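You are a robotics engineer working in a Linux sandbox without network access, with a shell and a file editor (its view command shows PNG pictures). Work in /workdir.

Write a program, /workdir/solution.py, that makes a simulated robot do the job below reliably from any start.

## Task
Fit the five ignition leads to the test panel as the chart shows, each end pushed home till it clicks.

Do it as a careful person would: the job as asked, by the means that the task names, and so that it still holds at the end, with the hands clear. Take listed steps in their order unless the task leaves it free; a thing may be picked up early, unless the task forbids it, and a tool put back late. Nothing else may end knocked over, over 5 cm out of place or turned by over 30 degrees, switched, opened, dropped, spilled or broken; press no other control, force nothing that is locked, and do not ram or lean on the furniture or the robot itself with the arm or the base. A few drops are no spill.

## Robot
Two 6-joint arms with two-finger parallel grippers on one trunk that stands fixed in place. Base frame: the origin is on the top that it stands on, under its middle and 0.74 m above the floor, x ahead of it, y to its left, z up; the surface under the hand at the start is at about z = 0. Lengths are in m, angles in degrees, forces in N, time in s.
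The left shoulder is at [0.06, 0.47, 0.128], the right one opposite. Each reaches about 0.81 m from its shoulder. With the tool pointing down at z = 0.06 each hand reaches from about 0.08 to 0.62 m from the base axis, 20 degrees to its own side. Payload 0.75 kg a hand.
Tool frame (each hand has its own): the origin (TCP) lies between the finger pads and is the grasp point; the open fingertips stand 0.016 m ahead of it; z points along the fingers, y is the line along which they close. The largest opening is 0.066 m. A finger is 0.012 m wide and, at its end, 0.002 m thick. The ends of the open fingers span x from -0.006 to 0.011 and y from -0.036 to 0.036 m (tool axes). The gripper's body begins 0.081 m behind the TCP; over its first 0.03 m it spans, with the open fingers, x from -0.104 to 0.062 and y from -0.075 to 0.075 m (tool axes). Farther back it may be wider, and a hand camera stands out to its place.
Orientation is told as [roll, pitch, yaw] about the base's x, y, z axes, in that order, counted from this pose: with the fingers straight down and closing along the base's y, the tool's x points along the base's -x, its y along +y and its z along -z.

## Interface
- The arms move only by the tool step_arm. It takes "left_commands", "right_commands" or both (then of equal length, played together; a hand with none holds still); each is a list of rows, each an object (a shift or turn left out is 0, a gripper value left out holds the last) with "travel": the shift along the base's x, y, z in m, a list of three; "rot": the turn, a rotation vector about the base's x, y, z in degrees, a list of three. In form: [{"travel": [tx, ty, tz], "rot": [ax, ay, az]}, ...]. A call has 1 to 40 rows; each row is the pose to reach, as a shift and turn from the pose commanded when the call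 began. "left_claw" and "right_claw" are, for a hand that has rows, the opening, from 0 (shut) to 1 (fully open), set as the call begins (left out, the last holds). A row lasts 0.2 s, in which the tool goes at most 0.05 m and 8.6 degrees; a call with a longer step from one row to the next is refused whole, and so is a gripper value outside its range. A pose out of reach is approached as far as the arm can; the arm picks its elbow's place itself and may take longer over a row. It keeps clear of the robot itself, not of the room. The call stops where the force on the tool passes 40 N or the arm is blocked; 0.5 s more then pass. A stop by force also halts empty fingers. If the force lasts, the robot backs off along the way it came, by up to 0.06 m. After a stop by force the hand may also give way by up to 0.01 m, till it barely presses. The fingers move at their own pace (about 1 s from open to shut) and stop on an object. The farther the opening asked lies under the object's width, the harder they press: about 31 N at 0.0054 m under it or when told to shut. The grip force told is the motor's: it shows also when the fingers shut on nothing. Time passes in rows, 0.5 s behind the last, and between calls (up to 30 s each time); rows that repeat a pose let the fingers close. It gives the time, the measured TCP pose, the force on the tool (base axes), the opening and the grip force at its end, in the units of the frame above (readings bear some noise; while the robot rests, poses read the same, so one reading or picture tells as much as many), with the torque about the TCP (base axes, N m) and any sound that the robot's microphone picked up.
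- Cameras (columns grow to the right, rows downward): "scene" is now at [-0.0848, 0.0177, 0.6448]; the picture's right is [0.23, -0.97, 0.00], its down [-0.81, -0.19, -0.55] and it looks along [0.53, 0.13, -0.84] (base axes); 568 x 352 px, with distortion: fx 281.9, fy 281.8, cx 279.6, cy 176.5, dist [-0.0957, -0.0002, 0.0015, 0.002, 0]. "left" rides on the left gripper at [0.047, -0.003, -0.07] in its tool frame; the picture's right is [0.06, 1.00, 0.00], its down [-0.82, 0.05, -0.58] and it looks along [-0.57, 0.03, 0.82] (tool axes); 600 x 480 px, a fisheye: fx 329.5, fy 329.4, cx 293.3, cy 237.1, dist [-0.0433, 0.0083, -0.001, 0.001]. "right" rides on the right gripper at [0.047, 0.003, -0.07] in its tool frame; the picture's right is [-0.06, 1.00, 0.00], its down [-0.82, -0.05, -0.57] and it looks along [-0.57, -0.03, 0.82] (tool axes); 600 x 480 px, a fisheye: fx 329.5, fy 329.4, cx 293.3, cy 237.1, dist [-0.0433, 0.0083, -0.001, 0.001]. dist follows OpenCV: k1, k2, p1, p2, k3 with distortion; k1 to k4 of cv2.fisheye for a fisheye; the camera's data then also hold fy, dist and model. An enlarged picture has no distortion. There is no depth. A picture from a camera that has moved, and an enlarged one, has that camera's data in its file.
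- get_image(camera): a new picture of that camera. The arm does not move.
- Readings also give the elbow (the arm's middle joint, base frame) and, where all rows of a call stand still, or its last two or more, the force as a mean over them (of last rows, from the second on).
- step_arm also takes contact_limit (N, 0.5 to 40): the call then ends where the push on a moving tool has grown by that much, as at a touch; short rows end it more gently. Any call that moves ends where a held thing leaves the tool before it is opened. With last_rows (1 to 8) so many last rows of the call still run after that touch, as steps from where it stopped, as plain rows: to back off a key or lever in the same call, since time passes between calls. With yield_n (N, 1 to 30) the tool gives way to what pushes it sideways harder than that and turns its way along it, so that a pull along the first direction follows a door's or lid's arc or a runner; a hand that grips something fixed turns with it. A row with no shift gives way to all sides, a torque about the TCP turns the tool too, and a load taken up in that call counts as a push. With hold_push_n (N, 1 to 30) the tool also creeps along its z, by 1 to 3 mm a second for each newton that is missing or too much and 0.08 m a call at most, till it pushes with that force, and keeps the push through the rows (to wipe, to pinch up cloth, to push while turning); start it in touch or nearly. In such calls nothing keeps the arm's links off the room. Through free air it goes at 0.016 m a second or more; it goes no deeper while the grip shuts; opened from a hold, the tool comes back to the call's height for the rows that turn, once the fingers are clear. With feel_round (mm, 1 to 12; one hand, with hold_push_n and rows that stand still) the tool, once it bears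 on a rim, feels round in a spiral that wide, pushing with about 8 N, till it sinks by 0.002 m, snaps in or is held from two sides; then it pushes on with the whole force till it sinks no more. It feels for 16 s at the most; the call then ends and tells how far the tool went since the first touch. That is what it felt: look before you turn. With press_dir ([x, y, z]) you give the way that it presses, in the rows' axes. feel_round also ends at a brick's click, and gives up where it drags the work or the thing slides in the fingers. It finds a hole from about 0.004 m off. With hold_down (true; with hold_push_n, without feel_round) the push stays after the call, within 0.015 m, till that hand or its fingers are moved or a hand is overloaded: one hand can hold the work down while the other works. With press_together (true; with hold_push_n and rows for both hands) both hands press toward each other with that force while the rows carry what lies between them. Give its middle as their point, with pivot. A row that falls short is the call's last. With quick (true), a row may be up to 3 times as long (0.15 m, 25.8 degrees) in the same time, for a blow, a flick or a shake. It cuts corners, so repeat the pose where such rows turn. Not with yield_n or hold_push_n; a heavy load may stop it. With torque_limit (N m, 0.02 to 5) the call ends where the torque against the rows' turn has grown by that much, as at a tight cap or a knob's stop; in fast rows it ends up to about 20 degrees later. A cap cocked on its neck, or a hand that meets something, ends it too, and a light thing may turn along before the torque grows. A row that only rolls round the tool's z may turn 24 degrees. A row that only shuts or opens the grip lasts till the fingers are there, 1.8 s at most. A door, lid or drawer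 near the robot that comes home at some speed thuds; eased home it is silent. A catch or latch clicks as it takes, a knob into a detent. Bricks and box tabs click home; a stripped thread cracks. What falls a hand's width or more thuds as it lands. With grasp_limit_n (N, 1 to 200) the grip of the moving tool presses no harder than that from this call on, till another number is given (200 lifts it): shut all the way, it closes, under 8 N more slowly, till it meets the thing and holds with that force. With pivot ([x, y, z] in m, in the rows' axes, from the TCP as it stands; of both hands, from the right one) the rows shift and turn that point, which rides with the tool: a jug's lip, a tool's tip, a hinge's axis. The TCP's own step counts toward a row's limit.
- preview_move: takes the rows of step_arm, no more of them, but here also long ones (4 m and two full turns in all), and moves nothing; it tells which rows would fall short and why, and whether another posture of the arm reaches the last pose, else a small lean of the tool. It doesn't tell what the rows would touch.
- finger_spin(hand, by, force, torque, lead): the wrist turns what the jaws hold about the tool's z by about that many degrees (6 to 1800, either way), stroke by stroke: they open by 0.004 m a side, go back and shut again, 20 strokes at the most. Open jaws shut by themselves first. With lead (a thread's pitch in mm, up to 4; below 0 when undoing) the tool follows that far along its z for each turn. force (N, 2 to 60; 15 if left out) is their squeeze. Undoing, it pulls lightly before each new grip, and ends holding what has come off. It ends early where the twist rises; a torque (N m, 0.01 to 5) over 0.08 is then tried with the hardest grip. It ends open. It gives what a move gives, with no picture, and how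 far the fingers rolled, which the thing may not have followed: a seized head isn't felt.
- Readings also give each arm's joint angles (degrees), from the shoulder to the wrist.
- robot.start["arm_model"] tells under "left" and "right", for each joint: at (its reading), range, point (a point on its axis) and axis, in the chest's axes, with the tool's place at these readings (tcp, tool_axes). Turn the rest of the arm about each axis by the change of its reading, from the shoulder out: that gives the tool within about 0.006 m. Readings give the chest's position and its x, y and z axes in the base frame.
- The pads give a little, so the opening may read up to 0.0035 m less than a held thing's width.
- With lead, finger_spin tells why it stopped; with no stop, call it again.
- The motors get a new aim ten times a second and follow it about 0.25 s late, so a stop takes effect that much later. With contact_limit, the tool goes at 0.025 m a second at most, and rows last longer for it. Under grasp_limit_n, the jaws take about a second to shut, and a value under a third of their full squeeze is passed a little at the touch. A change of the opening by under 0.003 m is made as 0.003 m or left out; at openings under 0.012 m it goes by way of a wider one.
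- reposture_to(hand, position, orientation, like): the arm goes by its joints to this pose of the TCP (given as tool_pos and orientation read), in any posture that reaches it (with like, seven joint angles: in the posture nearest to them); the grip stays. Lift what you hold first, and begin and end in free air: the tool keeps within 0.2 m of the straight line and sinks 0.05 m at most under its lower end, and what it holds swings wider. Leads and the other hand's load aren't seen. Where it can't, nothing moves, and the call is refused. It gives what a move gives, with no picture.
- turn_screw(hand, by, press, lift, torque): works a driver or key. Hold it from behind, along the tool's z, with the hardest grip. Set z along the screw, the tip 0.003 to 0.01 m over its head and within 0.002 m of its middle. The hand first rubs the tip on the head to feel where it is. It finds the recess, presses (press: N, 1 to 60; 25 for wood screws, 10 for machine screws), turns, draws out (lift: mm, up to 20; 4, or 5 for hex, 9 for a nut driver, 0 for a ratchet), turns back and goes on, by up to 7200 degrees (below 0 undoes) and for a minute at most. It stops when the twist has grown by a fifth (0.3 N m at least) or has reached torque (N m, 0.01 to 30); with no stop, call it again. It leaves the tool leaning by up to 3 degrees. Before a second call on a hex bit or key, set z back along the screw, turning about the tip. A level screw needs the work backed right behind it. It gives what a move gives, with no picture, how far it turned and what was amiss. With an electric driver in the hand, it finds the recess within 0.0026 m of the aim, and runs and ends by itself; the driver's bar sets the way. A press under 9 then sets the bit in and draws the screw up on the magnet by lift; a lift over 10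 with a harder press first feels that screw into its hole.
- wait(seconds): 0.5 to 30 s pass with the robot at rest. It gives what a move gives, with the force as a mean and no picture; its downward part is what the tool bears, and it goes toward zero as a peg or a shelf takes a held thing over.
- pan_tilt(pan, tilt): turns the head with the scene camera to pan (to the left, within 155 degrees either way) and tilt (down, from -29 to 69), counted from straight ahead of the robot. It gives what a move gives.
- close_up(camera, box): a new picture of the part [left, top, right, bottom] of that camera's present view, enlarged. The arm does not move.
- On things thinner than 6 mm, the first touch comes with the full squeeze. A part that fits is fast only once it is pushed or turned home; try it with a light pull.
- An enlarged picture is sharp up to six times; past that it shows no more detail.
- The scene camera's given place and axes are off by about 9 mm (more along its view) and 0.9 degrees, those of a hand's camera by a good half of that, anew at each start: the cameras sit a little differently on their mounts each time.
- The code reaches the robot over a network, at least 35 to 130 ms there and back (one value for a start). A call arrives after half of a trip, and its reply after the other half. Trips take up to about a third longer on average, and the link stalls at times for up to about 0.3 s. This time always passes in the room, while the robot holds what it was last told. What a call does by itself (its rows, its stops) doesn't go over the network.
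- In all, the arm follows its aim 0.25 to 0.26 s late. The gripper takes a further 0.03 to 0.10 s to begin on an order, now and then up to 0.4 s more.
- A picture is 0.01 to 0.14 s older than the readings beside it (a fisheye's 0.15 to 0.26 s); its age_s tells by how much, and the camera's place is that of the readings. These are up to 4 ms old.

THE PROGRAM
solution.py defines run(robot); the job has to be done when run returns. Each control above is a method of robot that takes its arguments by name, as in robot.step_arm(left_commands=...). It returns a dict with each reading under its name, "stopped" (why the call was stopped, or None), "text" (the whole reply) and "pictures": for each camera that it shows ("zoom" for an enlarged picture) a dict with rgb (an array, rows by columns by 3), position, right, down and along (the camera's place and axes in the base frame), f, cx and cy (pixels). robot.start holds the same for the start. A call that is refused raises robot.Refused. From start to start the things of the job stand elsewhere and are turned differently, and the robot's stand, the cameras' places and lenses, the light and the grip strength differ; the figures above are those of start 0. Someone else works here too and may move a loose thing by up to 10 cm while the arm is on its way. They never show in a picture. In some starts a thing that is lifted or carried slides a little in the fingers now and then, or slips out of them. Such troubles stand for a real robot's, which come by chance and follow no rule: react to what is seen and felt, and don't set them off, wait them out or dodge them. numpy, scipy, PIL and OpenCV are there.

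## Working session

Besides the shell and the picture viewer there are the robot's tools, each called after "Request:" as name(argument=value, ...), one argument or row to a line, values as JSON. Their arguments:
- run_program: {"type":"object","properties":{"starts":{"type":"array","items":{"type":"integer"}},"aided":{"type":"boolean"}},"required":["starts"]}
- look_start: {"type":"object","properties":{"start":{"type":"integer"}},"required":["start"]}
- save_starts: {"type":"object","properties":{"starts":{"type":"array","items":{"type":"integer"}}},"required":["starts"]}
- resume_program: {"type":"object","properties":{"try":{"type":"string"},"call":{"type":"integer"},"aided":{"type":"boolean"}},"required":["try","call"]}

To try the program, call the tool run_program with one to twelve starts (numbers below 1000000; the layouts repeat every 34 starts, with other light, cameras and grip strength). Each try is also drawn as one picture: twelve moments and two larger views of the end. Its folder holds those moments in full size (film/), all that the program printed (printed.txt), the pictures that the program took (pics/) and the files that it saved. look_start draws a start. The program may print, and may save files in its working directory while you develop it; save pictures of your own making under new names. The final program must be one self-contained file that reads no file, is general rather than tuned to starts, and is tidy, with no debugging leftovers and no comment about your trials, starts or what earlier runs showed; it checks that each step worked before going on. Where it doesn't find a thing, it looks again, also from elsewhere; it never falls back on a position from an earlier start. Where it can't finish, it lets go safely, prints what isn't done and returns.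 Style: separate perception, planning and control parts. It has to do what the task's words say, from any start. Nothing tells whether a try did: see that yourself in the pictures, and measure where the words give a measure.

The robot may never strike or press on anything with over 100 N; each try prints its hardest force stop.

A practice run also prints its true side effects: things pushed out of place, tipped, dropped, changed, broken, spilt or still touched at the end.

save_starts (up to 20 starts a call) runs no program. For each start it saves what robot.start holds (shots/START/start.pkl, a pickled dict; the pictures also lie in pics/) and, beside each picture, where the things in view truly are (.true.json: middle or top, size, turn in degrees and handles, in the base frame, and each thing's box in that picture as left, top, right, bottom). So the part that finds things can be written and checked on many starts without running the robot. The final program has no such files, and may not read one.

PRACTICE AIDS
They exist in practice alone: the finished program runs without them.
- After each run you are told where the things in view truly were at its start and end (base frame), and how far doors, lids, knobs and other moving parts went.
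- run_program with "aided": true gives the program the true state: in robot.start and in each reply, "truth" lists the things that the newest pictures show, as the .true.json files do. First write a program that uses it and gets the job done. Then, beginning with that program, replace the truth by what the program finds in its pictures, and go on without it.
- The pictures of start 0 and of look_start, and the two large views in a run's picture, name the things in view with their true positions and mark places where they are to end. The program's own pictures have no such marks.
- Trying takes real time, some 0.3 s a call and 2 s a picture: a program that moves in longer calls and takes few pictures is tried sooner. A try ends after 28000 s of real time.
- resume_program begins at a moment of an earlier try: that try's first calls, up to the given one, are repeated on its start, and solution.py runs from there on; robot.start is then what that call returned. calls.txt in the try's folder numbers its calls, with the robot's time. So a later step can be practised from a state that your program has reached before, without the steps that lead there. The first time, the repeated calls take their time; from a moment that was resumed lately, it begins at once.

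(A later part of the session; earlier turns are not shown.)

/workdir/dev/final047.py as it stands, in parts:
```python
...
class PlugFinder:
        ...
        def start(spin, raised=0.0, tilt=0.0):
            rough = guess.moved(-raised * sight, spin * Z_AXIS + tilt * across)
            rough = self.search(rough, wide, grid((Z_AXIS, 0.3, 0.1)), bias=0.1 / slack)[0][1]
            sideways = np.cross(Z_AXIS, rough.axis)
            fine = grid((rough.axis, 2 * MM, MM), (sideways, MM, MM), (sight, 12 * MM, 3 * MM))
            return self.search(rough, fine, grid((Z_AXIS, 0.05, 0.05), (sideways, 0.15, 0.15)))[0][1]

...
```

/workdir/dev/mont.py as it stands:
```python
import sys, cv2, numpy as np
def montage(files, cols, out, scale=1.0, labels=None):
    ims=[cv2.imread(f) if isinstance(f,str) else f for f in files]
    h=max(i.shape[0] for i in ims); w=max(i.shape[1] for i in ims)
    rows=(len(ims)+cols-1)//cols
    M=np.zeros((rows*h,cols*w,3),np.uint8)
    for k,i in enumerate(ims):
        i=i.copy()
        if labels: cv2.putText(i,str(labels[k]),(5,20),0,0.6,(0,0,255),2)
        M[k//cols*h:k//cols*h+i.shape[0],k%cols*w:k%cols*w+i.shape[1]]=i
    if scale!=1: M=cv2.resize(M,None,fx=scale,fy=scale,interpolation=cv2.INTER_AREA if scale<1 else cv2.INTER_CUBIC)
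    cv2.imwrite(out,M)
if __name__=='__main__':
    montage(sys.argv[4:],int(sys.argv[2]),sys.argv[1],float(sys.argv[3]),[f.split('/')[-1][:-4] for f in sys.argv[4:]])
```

Request:
run_program(
  starts=[696,697,699,701,702,703,705,706,709,710,712,713],
)

```text
start 696: the program ran to its end; ended at 664 s after 355 calls; force stops 0; side effects: none; picture: runs/048_start696/film.png
truly, at the start (base frame, m): orange plug lead middle [0.22, 0.061, 0.003]; orange tower plug middle [0.313, 0.141, 0.008], turned -59.0 degrees; spark plug boot middle [0.334, 0.105, 0.009], turned -59.0 degrees; orange plug lead middle [0.426, 0.278, 0.003]; orange tower plug middle [0.548, 0.292, 0.008], turned -93.0 degrees; spark plug boot middle [0.545, 0.25, 0.009], turned -93.0 degrees; orange plug lead middle [0.426, 0.402, 0.003]; orange tower plug middle [0.547, 0.382, 0.008], turned -109.0 degrees; spark plug boot middle [0.534, 0.342, 0.009], turned -109.0 degrees; orange plug lead middle [0.269, -0.475, 0.003]; orange tower plug middle [0.376, -0.416, 0.008], turned -71.0 degrees; spark plug boot middle [0.39, -0.455, 0.009], turned -71.0 degrees; grey coil lead middle [0.216, -0.235, 0.003]; grey tower plug middle [0.314, -0.164, 0.008], turned -64.0 degrees; grey tower plug middle [0.333, -0.201, 0.008], turned -64.0 degrees
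truly, at the end (base frame, m): orange plug lead middle [0.322, -0.035, 0.043]; orange tower plug middle [0.424, -0.114, 0.049], turned -92.0 degrees; spark plug boot middle [0.427, 0.043, 0.062], turned -89.0 degrees; orange plug lead middle [0.329, -0.007, 0.058]; orange tower plug middle [0.424, -0.095, 0.088], turned -93.0 degrees; spark plug boot middle [0.428, 0.085, 0.062], turned -89.0 degrees; orange plug lead middle [0.319, -0.066, 0.079]; orange tower plug middle [0.423, -0.135, 0.107], turned -96.0 degrees; spark plug boot middle [0.428, 0.001, 0.062], turned -89.0 degrees; orange plug lead middle [0.317, -0.095, 0.047]; orange tower plug middle [0.424, -0.154, 0.067], turned -91.0 degrees; spark plug boot middle [0.428, -0.041, 0.062], turned -89.0 degrees; grey coil lead middle [0.313, -0.165, 0.055]; grey tower plug middle [0.424, -0.213, 0.07], turned -91.0 degrees; grey tower plug middle [0.424, -0.125, 0.078], turned -89.0 degrees; ball bearing middle [0.245, -0.735, 0.007], turned -90.0 degrees
All five leads are fitted.

start 697: the program ran to its end; ended at 618 s after 330 calls; force stops 0; side effects: none; picture: runs/048_start697/film.png
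truly, at the start (base frame, m): orange plug lead middle [0.308, 0.103, 0.003]; orange tower plug middle [0.395, 0.189, 0.008], turned -55.0 degrees; spark plug boot middle [0.419, 0.155, 0.009], turned -55.0 degrees; orange plug lead middle [0.385, 0.306, 0.003]; orange tower plug middle [0.506, 0.326, 0.008], turned -90.0 degrees; spark plug boot middle [0.506, 0.284, 0.009], turned -90.0 degrees; orange plug lead middle [0.208, 0.301, 0.003]; orange tower plug middle [0.301, 0.382, 0.008], turned -59.0 degrees; spark plug boot middle [0.323, 0.346, 0.009], turned -59.0 degrees; orange plug lead middle [0.27, -0.496, 0.003]; orange tower plug middle [0.357, -0.41, 0.008], turned -55.0 degrees; spark plug boot middle [0.381, -0.444, 0.009], turned -55.0 degrees; grey coil lead middle [0.288, -0.295, 0.003]; grey tower plug middle [0.401, -0.253, 0.008], turned -79.0 degrees; grey tower plug middle [0.409, -0.294, 0.008], turned -79.0 degrees
truly, at the end (base frame, m): orange plug lead middle [0.323, -0.034, 0.043]; orange tower plug middle [0.424, -0.114, 0.049], turned -92.0 degrees; spark plug boot middle [0.428, 0.043, 0.062], turned -89.0 degrees; orange plug lead middle [0.329, -0.007, 0.058]; orange tower plug middle [0.424, -0.095, 0.089], turned -93.0 degrees; spark plug boot middle [0.428, 0.085, 0.062], turned -89.0 degrees; orange plug lead middle [0.32, -0.068, 0.078]; orange tower plug middle [0.423, -0.135, 0.107], turned -93.0 degrees; spark plug boot middle [0.428, 0.001, 0.062], turned -89.0 degrees; orange plug lead middle [0.317, -0.094, 0.048]; orange tower plug middle [0.424, -0.154, 0.067], turned -91.0 degrees; spark plug boot middle [0.428, -0.041, 0.062], turned -90.0 degrees; grey coil lead middle [0.314, -0.165, 0.055]; grey tower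 plug middle [0.424, -0.213, 0.07], turned -90.0 degrees; grey tower plug middle [0.424, -0.125, 0.078], turned -89.0 degrees; ball bearing middle [0.245, -0.735, 0.007], turned -90.0 degrees
All five leads are fitted.

start 699: the program ran to its end; ended at 598 s after 322 calls; force stops 0; side effects: none; picture: runs/048_start699/film.png
truly, at the start (base frame, m): orange plug lead middle [0.394, 0.215, 0.003]; orange tower plug middle [0.514, 0.237, 0.008], turned -89.0 degrees; spark plug boot middle [0.515, 0.195, 0.009], turned -89.0 degrees; orange plug lead middle [0.414, 0.323, 0.003]; orange tower plug middle [0.537, 0.322, 0.008], turned -100.0 degrees; spark plug boot middle [0.529, 0.28, 0.009], turned -101.0 degrees; orange plug lead middle [0.304, 0.389, 0.003]; orange tower plug middle [0.426, 0.402, 0.008], turned -93.0 degrees; spark plug boot middle [0.424, 0.363, 0.009], turned -93.0 degrees; orange plug lead middle [0.42, -0.333, 0.003]; orange tower plug middle [0.535, -0.292, 0.008], turned -80.0 degrees; spark plug boot middle [0.542, -0.333, 0.009], turned -80.0 degrees; grey coil lead middle [0.2, -0.192, 0.003]; grey tower plug middle [0.316, -0.227, 0.008], turned -117.0 degrees; grey tower plug middle [0.297, -0.265, 0.008], turned -117.0 degrees
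truly, at the end (base frame, m): orange plug lead middle [0.324, -0.034, 0.039]; orange tower plug middle [0.424, -0.114, 0.049], turned -92.0 degrees; spark plug boot middle [0.428, 0.043, 0.062], turned -89.0 degrees; orange plug lead middle [0.329, -0.008, 0.058]; orange tower plug middle [0.424, -0.095, 0.088], turned -93.0 degrees; spark plug boot middle [0.427, 0.085, 0.062], turned -89.0 degrees; orange plug lead middle [0.32, -0.068, 0.078]; orange tower plug middle [0.424, -0.135, 0.107], turned -94.0 degrees; spark plug boot middle [0.428, 0.001, 0.062], turned -90.0 degrees; orange plug lead middle [0.316, -0.096, 0.049]; orange tower plug middle [0.424, -0.154, 0.067], turned -91.0 degrees; spark plug boot middle [0.428, -0.041, 0.062], turned -90.0 degrees; grey coil lead middle [0.314, -0.165, 0.056]; grey tower plug middle [0.424, -0.213, 0.07], turned -90.0 degrees; grey tower plug middle [0.424, -0.125, 0.078], turned -90.0 degrees; ball bearing middle [0.245, -0.735, 0.007], turned -90.0 degrees
All five leads are fitted.

start 701: the program ran to its end; ended at 632 s after 334 calls; force stops 0; side effects: none; picture: runs/048_start701/film.png
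truly, at the start (base frame, m): orange plug lead middle [0.227, 0.157, 0.003]; orange tower plug middle [0.337, 0.212, 0.008], turned -73.0 degrees; spark plug boot middle [0.349, 0.172, 0.009], turned -73.0 degrees; orange plug lead middle [0.353, 0.36, 0.003]; orange tower plug middle [0.472, 0.335, 0.008], turned -114.0 degrees; spark plug boot middle [0.455, 0.289, 0.009], turned -114.0 degrees; orange plug lead middle [0.439, 0.431, 0.003]; orange tower plug middle [0.56, 0.413, 0.008], turned -107.0 degrees; spark plug boot middle [0.549, 0.376, 0.009], turned -108.0 degrees; orange plug lead middle [0.32, -0.272, 0.003]; orange tower plug middle [0.443, -0.276, 0.008], turned -101.0 degrees; spark plug boot middle [0.435, -0.317, 0.009], turned -101.0 degrees; grey coil lead middle [0.28, -0.102, 0.003]; grey tower plug middle [0.395, -0.063, 0.008], turned -81.0 degrees; grey tower plug middle [0.401, -0.104, 0.008], turned -81.0 degrees; short shaft middle [0.37, -0.667, 0.046], turned -90.0 degrees
truly, at the end (base frame, m): orange plug lead middle [0.325, 0.066, 0.036]; orange tower plug middle [0.424, -0.014, 0.049], turned -91.0 degrees; spark plug boot middle [0.428, 0.143, 0.062], turned -90.0 degrees; orange plug lead middle [0.33, 0.093, 0.055]; orange tower plug middle [0.424, 0.005, 0.088], turned -92.0 degrees; spark plug boot middle [0.428, 0.185, 0.062], turned -89.0 degrees; orange plug lead middle [0.32, 0.032, 0.077]; orange tower plug middle [0.424, -0.036, 0.107], turned -89.0 degrees; spark plug boot middle [0.428, 0.101, 0.062], turned -90.0 degrees; orange plug lead middle [0.317, 0.006, 0.048]; orange tower plug middle [0.424, -0.054, 0.067], turned -90.0 degrees; spark plug boot middle [0.428, 0.059, 0.062], turned -90.0 degrees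; grey coil lead middle [0.313, -0.064, 0.054]; grey tower plug middle [0.423, -0.113, 0.07], turned -91.0 degrees; grey tower plug middle [0.424, -0.025, 0.078], turned -89.0 degrees; ball bearing middle [0.245, -0.635, 0.007], turned -90.0 degrees
All five leads are fitted.

start 702: the program ran to its end; ended at 596 s after 322 calls; force stops 0; side effects: none; picture: runs/048_start702/film.png
truly, at the start (base frame, m): orange plug lead middle [0.225, 0.218, 0.003]; orange tower plug middle [0.335, 0.273, 0.008], turned -73.0 degrees; spark plug boot middle [0.347, 0.232, 0.009], turned -73.0 degrees; orange plug lead middle [0.397, 0.307, 0.003]; orange tower plug middle [0.518, 0.324, 0.008], turned -92.0 degrees; spark plug boot middle [0.517, 0.282, 0.009], turned -92.0 degrees; orange plug lead middle [0.355, 0.548, 0.003]; orange tower plug middle [0.474, 0.518, 0.008], turned -114.0 degrees; spark plug boot middle [0.457, 0.48, 0.009], turned -114.0 degrees; orange plug lead middle [0.366, -0.376, 0.003]; orange tower plug middle [0.468, -0.307, 0.008], turned -65.0 degrees; spark plug boot middle [0.485, -0.345, 0.009], turned -65.0 degrees; grey coil lead middle [0.349, -0.162, 0.003]; grey tower plug middle [0.463, -0.205, 0.008], turned -121.0 degrees; grey tower plug middle [0.441, -0.241, 0.008], turned -121.0 degrees
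truly, at the end (base frame, m): orange plug lead middle [0.325, 0.066, 0.035]; orange tower plug middle [0.424, -0.014, 0.049], turned -91.0 degrees; spark plug boot middle [0.428, 0.143, 0.062], turned -90.0 degrees; orange plug lead middle [0.329, 0.094, 0.055]; orange tower plug middle [0.424, 0.005, 0.088], turned -92.0 degrees; spark plug boot middle [0.428, 0.185, 0.062], turned -89.0 degrees; orange plug lead middle [0.32, 0.033, 0.077]; orange tower plug middle [0.424, -0.035, 0.107], turned -91.0 degrees; spark plug boot middle [0.428, 0.101, 0.062], turned -89.0 degrees; orange plug lead middle [0.317, 0.007, 0.047]; orange tower plug middle [0.424, -0.054, 0.067], turned -91.0 degrees; spark plug boot middle [0.428, 0.059, 0.062], turned -90.0 degrees; grey coil lead middle [0.313, -0.066, 0.057]; grey tower plug middle [0.424, -0.113, 0.07], turned -91.0 degrees; grey tower plug middle [0.424, -0.025, 0.078], turned -90.0 degrees; ball bearing middle [0.245, -0.635, 0.007], turned -90.0 degrees
All five leads are fitted.

start 703: the program ran to its end; ended at 671 s after 352 calls; force stops 0; side effects: none; picture: runs/048_start703/film.png
truly, at the start (base frame, m): orange plug lead middle [0.439, 0.156, 0.003]; orange tower plug middle [0.554, 0.198, 0.008], turned -80.0 degrees; spark plug boot middle [0.562, 0.157, 0.009], turned -80.0 degrees; orange plug lead middle [0.426, 0.363, 0.003]; orange tower plug middle [0.547, 0.339, 0.008], turned -111.0 degrees; spark plug boot middle [0.532, 0.3, 0.009], turned -111.0 degrees; orange plug lead middle [0.26, 0.385, 0.003]; orange tower plug middle [0.375, 0.346, 0.008], turned -118.0 degrees; spark plug boot middle [0.366, 0.326, 0.009], turned -110.0 degrees; orange plug lead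 middle [0.413, -0.437, 0.003]; orange tower plug middle [0.534, -0.416, 0.008], turned -90.0 degrees; spark plug boot middle [0.535, -0.458, 0.009], turned -90.0 degrees; grey coil lead middle [0.439, -0.288, 0.003]; grey tower plug middle [0.559, -0.299, 0.008], turned -105.0 degrees; grey tower plug middle [0.549, -0.34, 0.008], turned -105.0 degrees
truly, at the end (base frame, m): orange plug lead middle [0.32, -0.067, 0.079]; orange tower plug middle [0.424, -0.135, 0.107], turned -95.0 degrees; spark plug boot middle [0.428, 0.001, 0.062], turned -90.0 degrees; orange plug lead middle [0.329, -0.009, 0.058]; orange tower plug middle [0.424, -0.095, 0.088], turned -92.0 degrees; spark plug boot middle [0.427, 0.085, 0.062], turned -89.0 degrees; orange plug lead middle [0.323, -0.034, 0.042]; orange tower plug middle [0.424, -0.114, 0.049], turned -92.0 degrees; spark plug boot middle [0.428, 0.043, 0.062], turned -89.0 degrees; orange plug lead middle [0.317, -0.094, 0.046]; orange tower plug middle [0.424, -0.154, 0.067], turned -91.0 degrees; spark plug boot middle [0.428, -0.041, 0.062], turned -89.0 degrees; grey coil lead middle [0.313, -0.167, 0.057]; grey tower plug middle [0.424, -0.213, 0.07], turned -91.0 degrees; grey tower plug middle [0.424, -0.125, 0.078], turned -90.0 degrees; ball bearing middle [0.245, -0.735, 0.007], turned -90.0 degrees
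All five leads are fitted.

start 705: the program ran to its end; ended at 747 s after 408 calls; force stops 0; side effects: none; picture: runs/048_start705/film.png
truly, at the start (base frame, m): orange plug lead middle [0.459, 0.369, 0.01]; orange tower plug middle [0.581, 0.346, 0.008], turned -126.0 degrees; spark plug boot middle [0.557, 0.312, 0.009], turned -126.0 degrees; orange plug lead middle [0.372, 0.348, 0.003]; orange tower plug middle [0.453, 0.439, 0.008], turned -51.0 degrees; spark plug boot middle [0.48, 0.406, 0.009], turned -52.0 degrees; orange plug lead middle [0.303, 0.492, 0.003]; orange tower plug middle [0.421, 0.528, 0.008], turned -83.0 degrees; spark plug boot middle [0.426, 0.486, 0.009], turned -83.0 degrees; orange plug lead middle [0.353, -0.288, 0.003]; orange tower plug middle [0.472, -0.257, 0.008], turned -85.0 degrees; spark plug boot middle [0.475, -0.299, 0.009], turned -85.0 degrees; grey coil lead middle [0.296, -0.017, 0.003]; grey tower plug middle [0.417, -0.012, 0.008], turned -98.0 degrees; grey tower plug middle [0.411, -0.054, 0.008], turned -98.0 degrees; short shaft middle [0.37, -0.617, 0.046], turned -90.0 degrees
truly, at the end (base frame, m): orange plug lead middle [0.328, 0.142, 0.048]; orange tower plug middle [0.424, 0.055, 0.088], turned -92.0 degrees; spark plug boot middle [0.428, 0.235, 0.062], turned -89.0 degrees; orange plug lead middle [0.323, 0.116, 0.041]; orange tower plug middle [0.424, 0.036, 0.049], turned -92.0 degrees; spark plug boot middle [0.428, 0.193, 0.062], turned -89.0 degrees; orange plug lead middle [0.32, 0.081, 0.072]; orange tower plug middle [0.423, 0.015, 0.107], turned -91.0 degrees; spark plug boot middle [0.428, 0.151, 0.062], turned -89.0 degrees; orange plug lead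 middle [0.317, 0.057, 0.048]; orange tower plug middle [0.424, -0.004, 0.067], turned -91.0 degrees; spark plug boot middle [0.428, 0.109, 0.062], turned -89.0 degrees; grey coil lead middle [0.313, -0.015, 0.058]; grey tower plug middle [0.424, -0.063, 0.07], turned -91.0 degrees; grey tower plug middle [0.423, 0.024, 0.078], turned -89.0 degrees; ball bearing middle [0.245, -0.585, 0.007], turned -90.0 degrees
All five leads are fitted.

start 706: the program ran to its end; ended at 657 s after 363 calls; force stops 0; side effects: none; picture: runs/048_start706/film.png
truly, at the start (base frame, m): orange plug lead middle [0.168, 0.128, 0.006]; orange tower plug middle [0.257, 0.213, 0.007], turned -55.0 degrees; spark plug boot middle [0.274, 0.186, 0.009], turned -52.0 degrees; orange plug lead middle [0.257, 0.167, 0.003]; orange tower plug middle [0.353, 0.249, 0.008], turned -58.0 degrees; spark plug boot middle [0.368, 0.21, 0.009], turned -55.0 degrees; orange plug lead middle [0.353, 0.382, 0.003]; orange tower plug middle [0.469, 0.343, 0.008], turned -118.0 degrees; spark plug boot middle [0.45, 0.306, 0.009], turned -118.0 degrees; orange plug lead middle [0.297, -0.314, 0.003]; orange tower plug middle [0.42, -0.321, 0.008], turned -103.0 degrees; spark plug boot middle [0.41, -0.362, 0.009], turned -103.0 degrees; grey coil lead middle [0.232, -0.229, 0.003]; grey tower plug middle [0.353, -0.232, 0.008], turned -101.0 degrees; grey tower plug middle [0.345, -0.273, 0.008], turned -101.0 degrees
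truly, at the end (base frame, m): orange plug lead middle [0.223, 0.015, 0.04]; orange tower plug middle [0.324, -0.064, 0.049], turned -91.0 degrees; spark plug boot middle [0.328, 0.093, 0.062], turned -89.0 degrees; orange plug lead middle [0.22, -0.019, 0.076]; orange tower plug middle [0.324, -0.086, 0.107], turned -90.0 degrees; spark plug boot middle [0.328, 0.051, 0.062], turned -90.0 degrees; orange plug lead middle [0.228, 0.044, 0.055]; orange tower plug middle [0.324, -0.046, 0.088], turned -92.0 degrees; spark plug boot middle [0.327, 0.135, 0.062], turned -89.0 degrees; orange plug lead middle [0.217, -0.045, 0.046]; orange tower plug middle [0.324, -0.104, 0.067], turned -91.0 degrees; spark plug boot middle [0.328, 0.009, 0.062], turned -89.0 degrees; grey coil lead middle [0.213, -0.117, 0.056]; grey tower plug middle [0.324, -0.163, 0.07], turned -91.0 degrees; grey tower plug middle [0.323, -0.075, 0.078], turned -89.0 degrees; short shaft middle [0.27, -0.717, 0.046], turned -90.0 degrees
Setback at socket 3: the fingers have not caught the plug alone
All five leads are fitted.

start 709: the program ran to its end; ended at 685 s after 388 calls; force stops 0; side effects: none; picture: runs/048_start709/film.png
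truly, at the start (base frame, m): orange plug lead middle [0.234, 0.24, 0.007]; orange tower plug middle [0.349, 0.201, 0.007], turned -118.0 degrees; spark plug boot middle [0.332, 0.164, 0.008], turned -118.0 degrees; orange plug lead middle [0.104, 0.292, 0.005]; orange tower plug middle [0.227, 0.282, 0.008], turned -104.0 degrees; spark plug boot middle [0.215, 0.243, 0.009], turned -103.0 degrees; orange plug lead middle [0.251, 0.306, 0.004]; orange tower plug middle [0.365, 0.318, 0.008], turned -80.0 degrees; spark plug boot middle [0.372, 0.276, 0.009], turned -80.0 degrees; orange plug lead middle [0.274, -0.446, 0.003]; orange tower plug middle [0.383, -0.389, 0.008], turned -72.0 degrees; spark plug boot middle [0.396, -0.429, 0.009], turned -72.0 degrees; grey coil lead middle [0.238, -0.227, 0.003]; grey tower plug middle [0.351, -0.271, 0.008], turned -121.0 degrees; grey tower plug middle [0.329, -0.307, 0.008], turned -121.0 degrees
truly, at the end (base frame, m): orange plug lead middle [0.228, -0.007, 0.059]; orange tower plug middle [0.324, -0.095, 0.088], turned -92.0 degrees; spark plug boot middle [0.327, 0.085, 0.062], turned -89.0 degrees; orange plug lead middle [0.223, -0.034, 0.041]; orange tower plug middle [0.324, -0.114, 0.049], turned -92.0 degrees; spark plug boot middle [0.328, 0.043, 0.062], turned -89.0 degrees; orange plug lead middle [0.22, -0.068, 0.082]; orange tower plug middle [0.324, -0.135, 0.107], turned -92.0 degrees; spark plug boot middle [0.327, 0.001, 0.062], turned -90.0 degrees; orange plug lead middle [0.217, -0.094, 0.047]; orange tower plug middle [0.324, -0.154, 0.067], turned -91.0 degrees; spark plug boot middle [0.328, -0.041, 0.062], turned -89.0 degrees; grey coil lead middle [0.213, -0.164, 0.055]; grey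 tower plug middle [0.323, -0.213, 0.07], turned -90.0 degrees; grey tower plug middle [0.324, -0.125, 0.078], turned -89.0 degrees; short shaft middle [0.27, -0.767, 0.046], turned -90.0 degrees
All five leads are fitted.

start 710: the program ran to its end; ended at 640 s after 349 calls; force stops 0; side effects: none; picture: runs/048_start710/film.png
truly, at the start (base frame, m): orange plug lead middle [0.267, 0.212, 0.003]; orange tower plug middle [0.39, 0.212, 0.008], turned -100.0 degrees; spark plug boot middle [0.383, 0.17, 0.009], turned -100.0 degrees; orange plug lead middle [0.426, 0.263, 0.003]; orange tower plug middle [0.531, 0.322, 0.008], turned -65.0 degrees; spark plug boot middle [0.549, 0.284, 0.009], turned -65.0 degrees; orange plug lead middle [0.29, 0.414, 0.003]; orange tower plug middle [0.412, 0.403, 0.008], turned -105.0 degrees; spark plug boot middle [0.402, 0.363, 0.009], turned -105.0 degrees; orange plug lead middle [0.286, -0.469, 0.003]; orange tower plug middle [0.382, -0.394, 0.008], turned -62.0 degrees; spark plug boot middle [0.404, -0.43, 0.009], turned -63.0 degrees; grey coil lead middle [0.299, -0.371, 0.003]; grey tower plug middle [0.393, -0.294, 0.008], turned -60.0 degrees; grey tower plug middle [0.413, -0.331, 0.008], turned -62.0 degrees
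truly, at the end (base frame, m): orange plug lead middle [0.322, -0.034, 0.043]; orange tower plug middle [0.423, -0.114, 0.049], turned -92.0 degrees; spark plug boot middle [0.428, 0.043, 0.062], turned -89.0 degrees; orange plug lead middle [0.329, -0.008, 0.059]; orange tower plug middle [0.424, -0.095, 0.088], turned -93.0 degrees; spark plug boot middle [0.428, 0.085, 0.062], turned -89.0 degrees; orange plug lead middle [0.32, -0.065, 0.079]; orange tower plug middle [0.423, -0.134, 0.107], turned -95.0 degrees; spark plug boot middle [0.428, 0.001, 0.062], turned -90.0 degrees; orange plug lead middle [0.317, -0.094, 0.048]; orange tower plug middle [0.424, -0.154, 0.067], turned -90.0 degrees; spark plug boot middle [0.428, -0.041, 0.062], turned -90.0 degrees; grey coil lead middle [0.313, -0.165, 0.056]; grey tower plug middle [0.424, -0.213, 0.07], turned -90.0 degrees; grey tower plug middle [0.424, -0.125, 0.078], turned -90.0 degrees; ball bearing middle [0.245, -0.735, 0.007], turned -90.0 degrees
All five leads are fitted.

start 712: the program ran to its end; ended at 593 s after 318 calls; force stops 0; side effects: none; picture: runs/048_start712/film.png
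truly, at the start (base frame, m): orange plug lead middle [0.231, 0.244, 0.003]; orange tower plug middle [0.348, 0.205, 0.008], turned -118.0 degrees; spark plug boot middle [0.328, 0.168, 0.009], turned -118.0 degrees; orange plug lead middle [0.386, 0.326, 0.003]; orange tower plug middle [0.508, 0.345, 0.008], turned -91.0 degrees; spark plug boot middle [0.507, 0.303, 0.009], turned -91.0 degrees; orange plug lead middle [0.345, 0.485, 0.003]; orange tower plug middle [0.456, 0.432, 0.008], turned -125.0 degrees; spark plug boot middle [0.432, 0.398, 0.009], turned -125.0 degrees; orange plug lead middle [0.28, -0.365, 0.003]; orange tower plug middle [0.402, -0.375, 0.008], turned -104.0 degrees; spark plug boot middle [0.392, -0.416, 0.009], turned -104.0 degrees; grey coil lead middle [0.183, -0.147, 0.003]; grey tower plug middle [0.302, -0.171, 0.008], turned -111.0 degrees; grey tower plug middle [0.287, -0.21, 0.008], turned -111.0 degrees
truly, at the end (base frame, m): orange plug lead middle [0.273, 0.016, 0.041]; orange tower plug middle [0.374, -0.064, 0.049], turned -91.0 degrees; spark plug boot middle [0.378, 0.093, 0.062], turned -89.0 degrees; orange plug lead middle [0.279, 0.043, 0.057]; orange tower plug middle [0.374, -0.045, 0.088], turned -92.0 degrees; spark plug boot middle [0.378, 0.135, 0.062], turned -89.0 degrees; orange plug lead middle [0.27, -0.017, 0.078]; orange tower plug middle [0.374, -0.086, 0.107], turned -91.0 degrees; spark plug boot middle [0.378, 0.051, 0.062], turned -90.0 degrees; orange plug lead middle [0.267, -0.044, 0.046]; orange tower plug middle [0.374, -0.104, 0.067], turned -91.0 degrees; spark plug boot middle [0.378, 0.009, 0.062], turned -89.0 degrees; grey coil lead middle [0.263, -0.115, 0.056]; grey tower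 plug middle [0.374, -0.163, 0.07], turned -90.0 degrees; grey tower plug middle [0.374, -0.075, 0.078], turned -89.0 degrees; short shaft middle [0.32, -0.717, 0.046], turned -90.0 degrees
All five leads are fitted.

start 713: the program ran to its end; ended at 598 s after 330 calls; force stops 0; side effects: none; picture: runs/048_start713/film.png
truly, at the start (base frame, m): orange plug lead middle [0.387, 0.317, 0.003]; orange tower plug middle [0.511, 0.322, 0.008], turned -103.0 degrees; spark plug boot middle [0.502, 0.281, 0.009], turned -103.0 degrees; orange plug lead middle [0.261, 0.365, 0.003]; orange tower plug middle [0.38, 0.37, 0.008], turned -96.0 degrees; spark plug boot middle [0.382, 0.353, 0.009], turned -87.0 degrees; orange plug lead middle [0.409, 0.407, 0.003]; orange tower plug middle [0.527, 0.435, 0.008], turned -87.0 degrees; spark plug boot middle [0.531, 0.398, 0.009], turned -84.0 degrees; orange plug lead middle [0.428, -0.231, 0.003]; orange tower plug middle [0.55, -0.234, 0.008], turned -101.0 degrees; spark plug boot middle [0.542, -0.275, 0.009], turned -101.0 degrees; grey coil lead middle [0.241, -0.226, 0.003]; grey tower plug middle [0.331, -0.145, 0.008], turned -58.0 degrees; grey tower plug middle [0.354, -0.181, 0.008], turned -58.0 degrees
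truly, at the end (base frame, m): orange plug lead middle [0.323, 0.067, 0.04]; orange tower plug middle [0.424, -0.014, 0.049], turned -91.0 degrees; spark plug boot middle [0.427, 0.143, 0.062], turned -89.0 degrees; orange plug lead middle [0.329, 0.093, 0.056]; orange tower plug middle [0.424, 0.004, 0.088], turned -91.0 degrees; spark plug boot middle [0.428, 0.185, 0.062], turned -89.0 degrees; orange plug lead middle [0.32, 0.033, 0.076]; orange tower plug middle [0.424, -0.035, 0.107], turned -91.0 degrees; spark plug boot middle [0.428, 0.101, 0.062], turned -89.0 degrees; orange plug lead middle [0.316, 0.006, 0.05]; orange tower plug middle [0.424, -0.054, 0.067], turned -91.0 degrees; spark plug boot middle [0.427, 0.059, 0.062], turned -91.0 degrees; grey coil lead middle [0.313, -0.064, 0.057]; grey tower plug middle [0.424, -0.113, 0.07], turned -90.0 degrees; grey tower plug middle [0.424, -0.025, 0.078], turned -91.0 degrees; ball bearing middle [0.245, -0.635, 0.007], turned -90.0 degrees
All five leads are fitted.
```

```bash
cd /workdir && python - <<'E'
import re
for run in ('047_start687','048_start706'):
    L=[l.split() for l in open(f'runs/{run}/calls.txt')]
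    s=''.join({'step_arm':'.','close_up':'C','get_image':'G'}.get(l[3],'?') for l in L)
    print(run,[(m.start()+1) for m in re.finditer(r'(?<=\.)C\.C\.C(?=\.)',s)])
    for i in range(200,len(s),100): print(i+1,s[i:i+100])
E
cmp solution.py dev/final047.py && echo unchanged
```

```text
047_start687 [10, 350]
201 C..C..........C...........CCC...................CCC.C.....C..C............CCC.C.....C..C............
301 CCC.C.....C..C..........C..............CCC.C.....C.C.C......CCC.C.....C..C...............CCC.C.....C
401 ...C................CCC.C.....C..C................C
048_start706 [10]
201 .....CCC.C.....C..C.............CCC.C.....C..C...............CCC.C..........CCC.C............CCC.C.C
301 .....C..C....................CCC.C.....C..C...................C
unchanged
```

View /workdir/runs/048_start706/film.png

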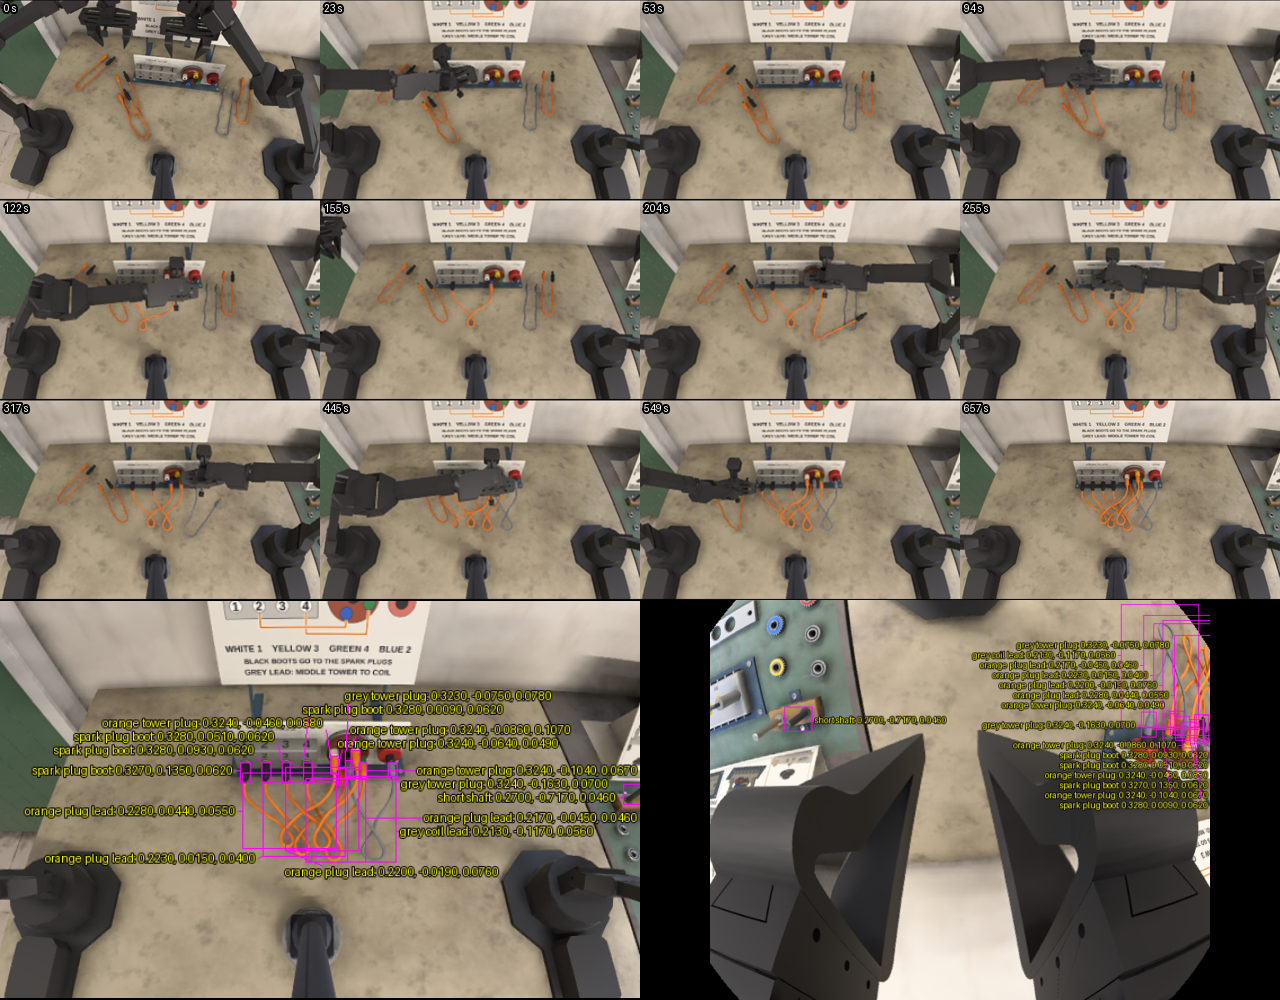

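```bash
cd /workdir && python - <<'E'
import glob,os,cv2,sys
sys.path.insert(0,'dev')
from mont import montage
ims=[];lab=[]
for run,calls in (('047_start687',(344,350,354)),('048_start706',(266,277,281))):
    L=[l.split() for l in open(f'runs/{run}/calls.txt')]
    pc=[int(l[0]) for l in L if l[3] in('close_up','get_image')]
    files=sorted((f for f in glob.glob(f'runs/{run}/pics/*.png') if '/000_' not in f),key=lambda f:int(os.path.basename(f).split('_')[0]))
    print(len(pc),len(files))
    for c in calls: ims.append(cv2.resize(cv2.imread(files[pc.index(c)]),(600,600))); lab.append(f'{run[-3:]}:{c}')
montage(ims,3,'view/m1.png',0.55,lab)
E
```

```text
107 107
85 85
```

View /workdir/view/m1.png

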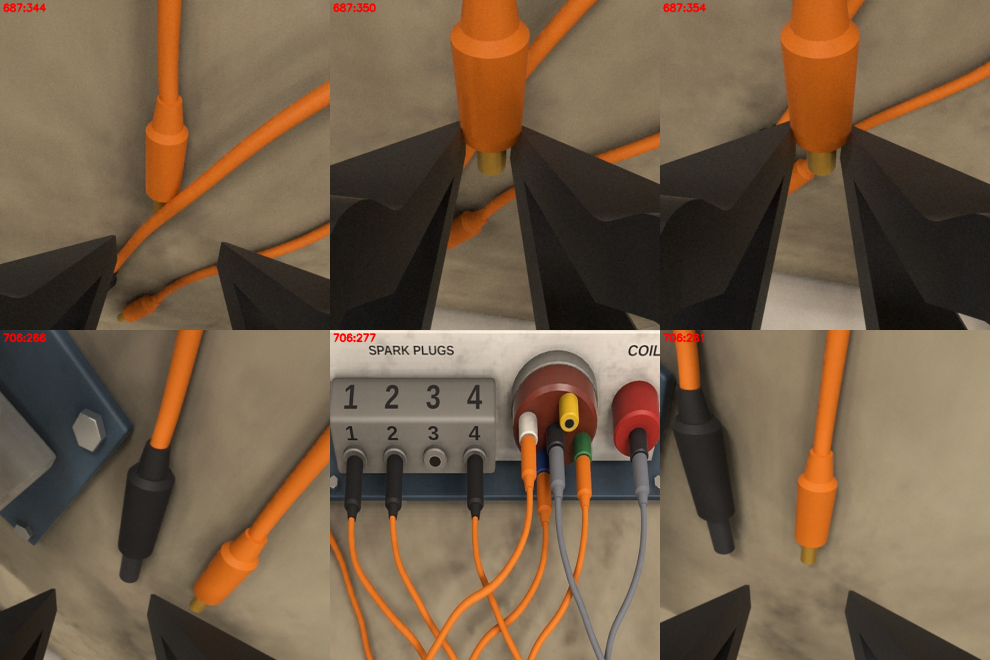

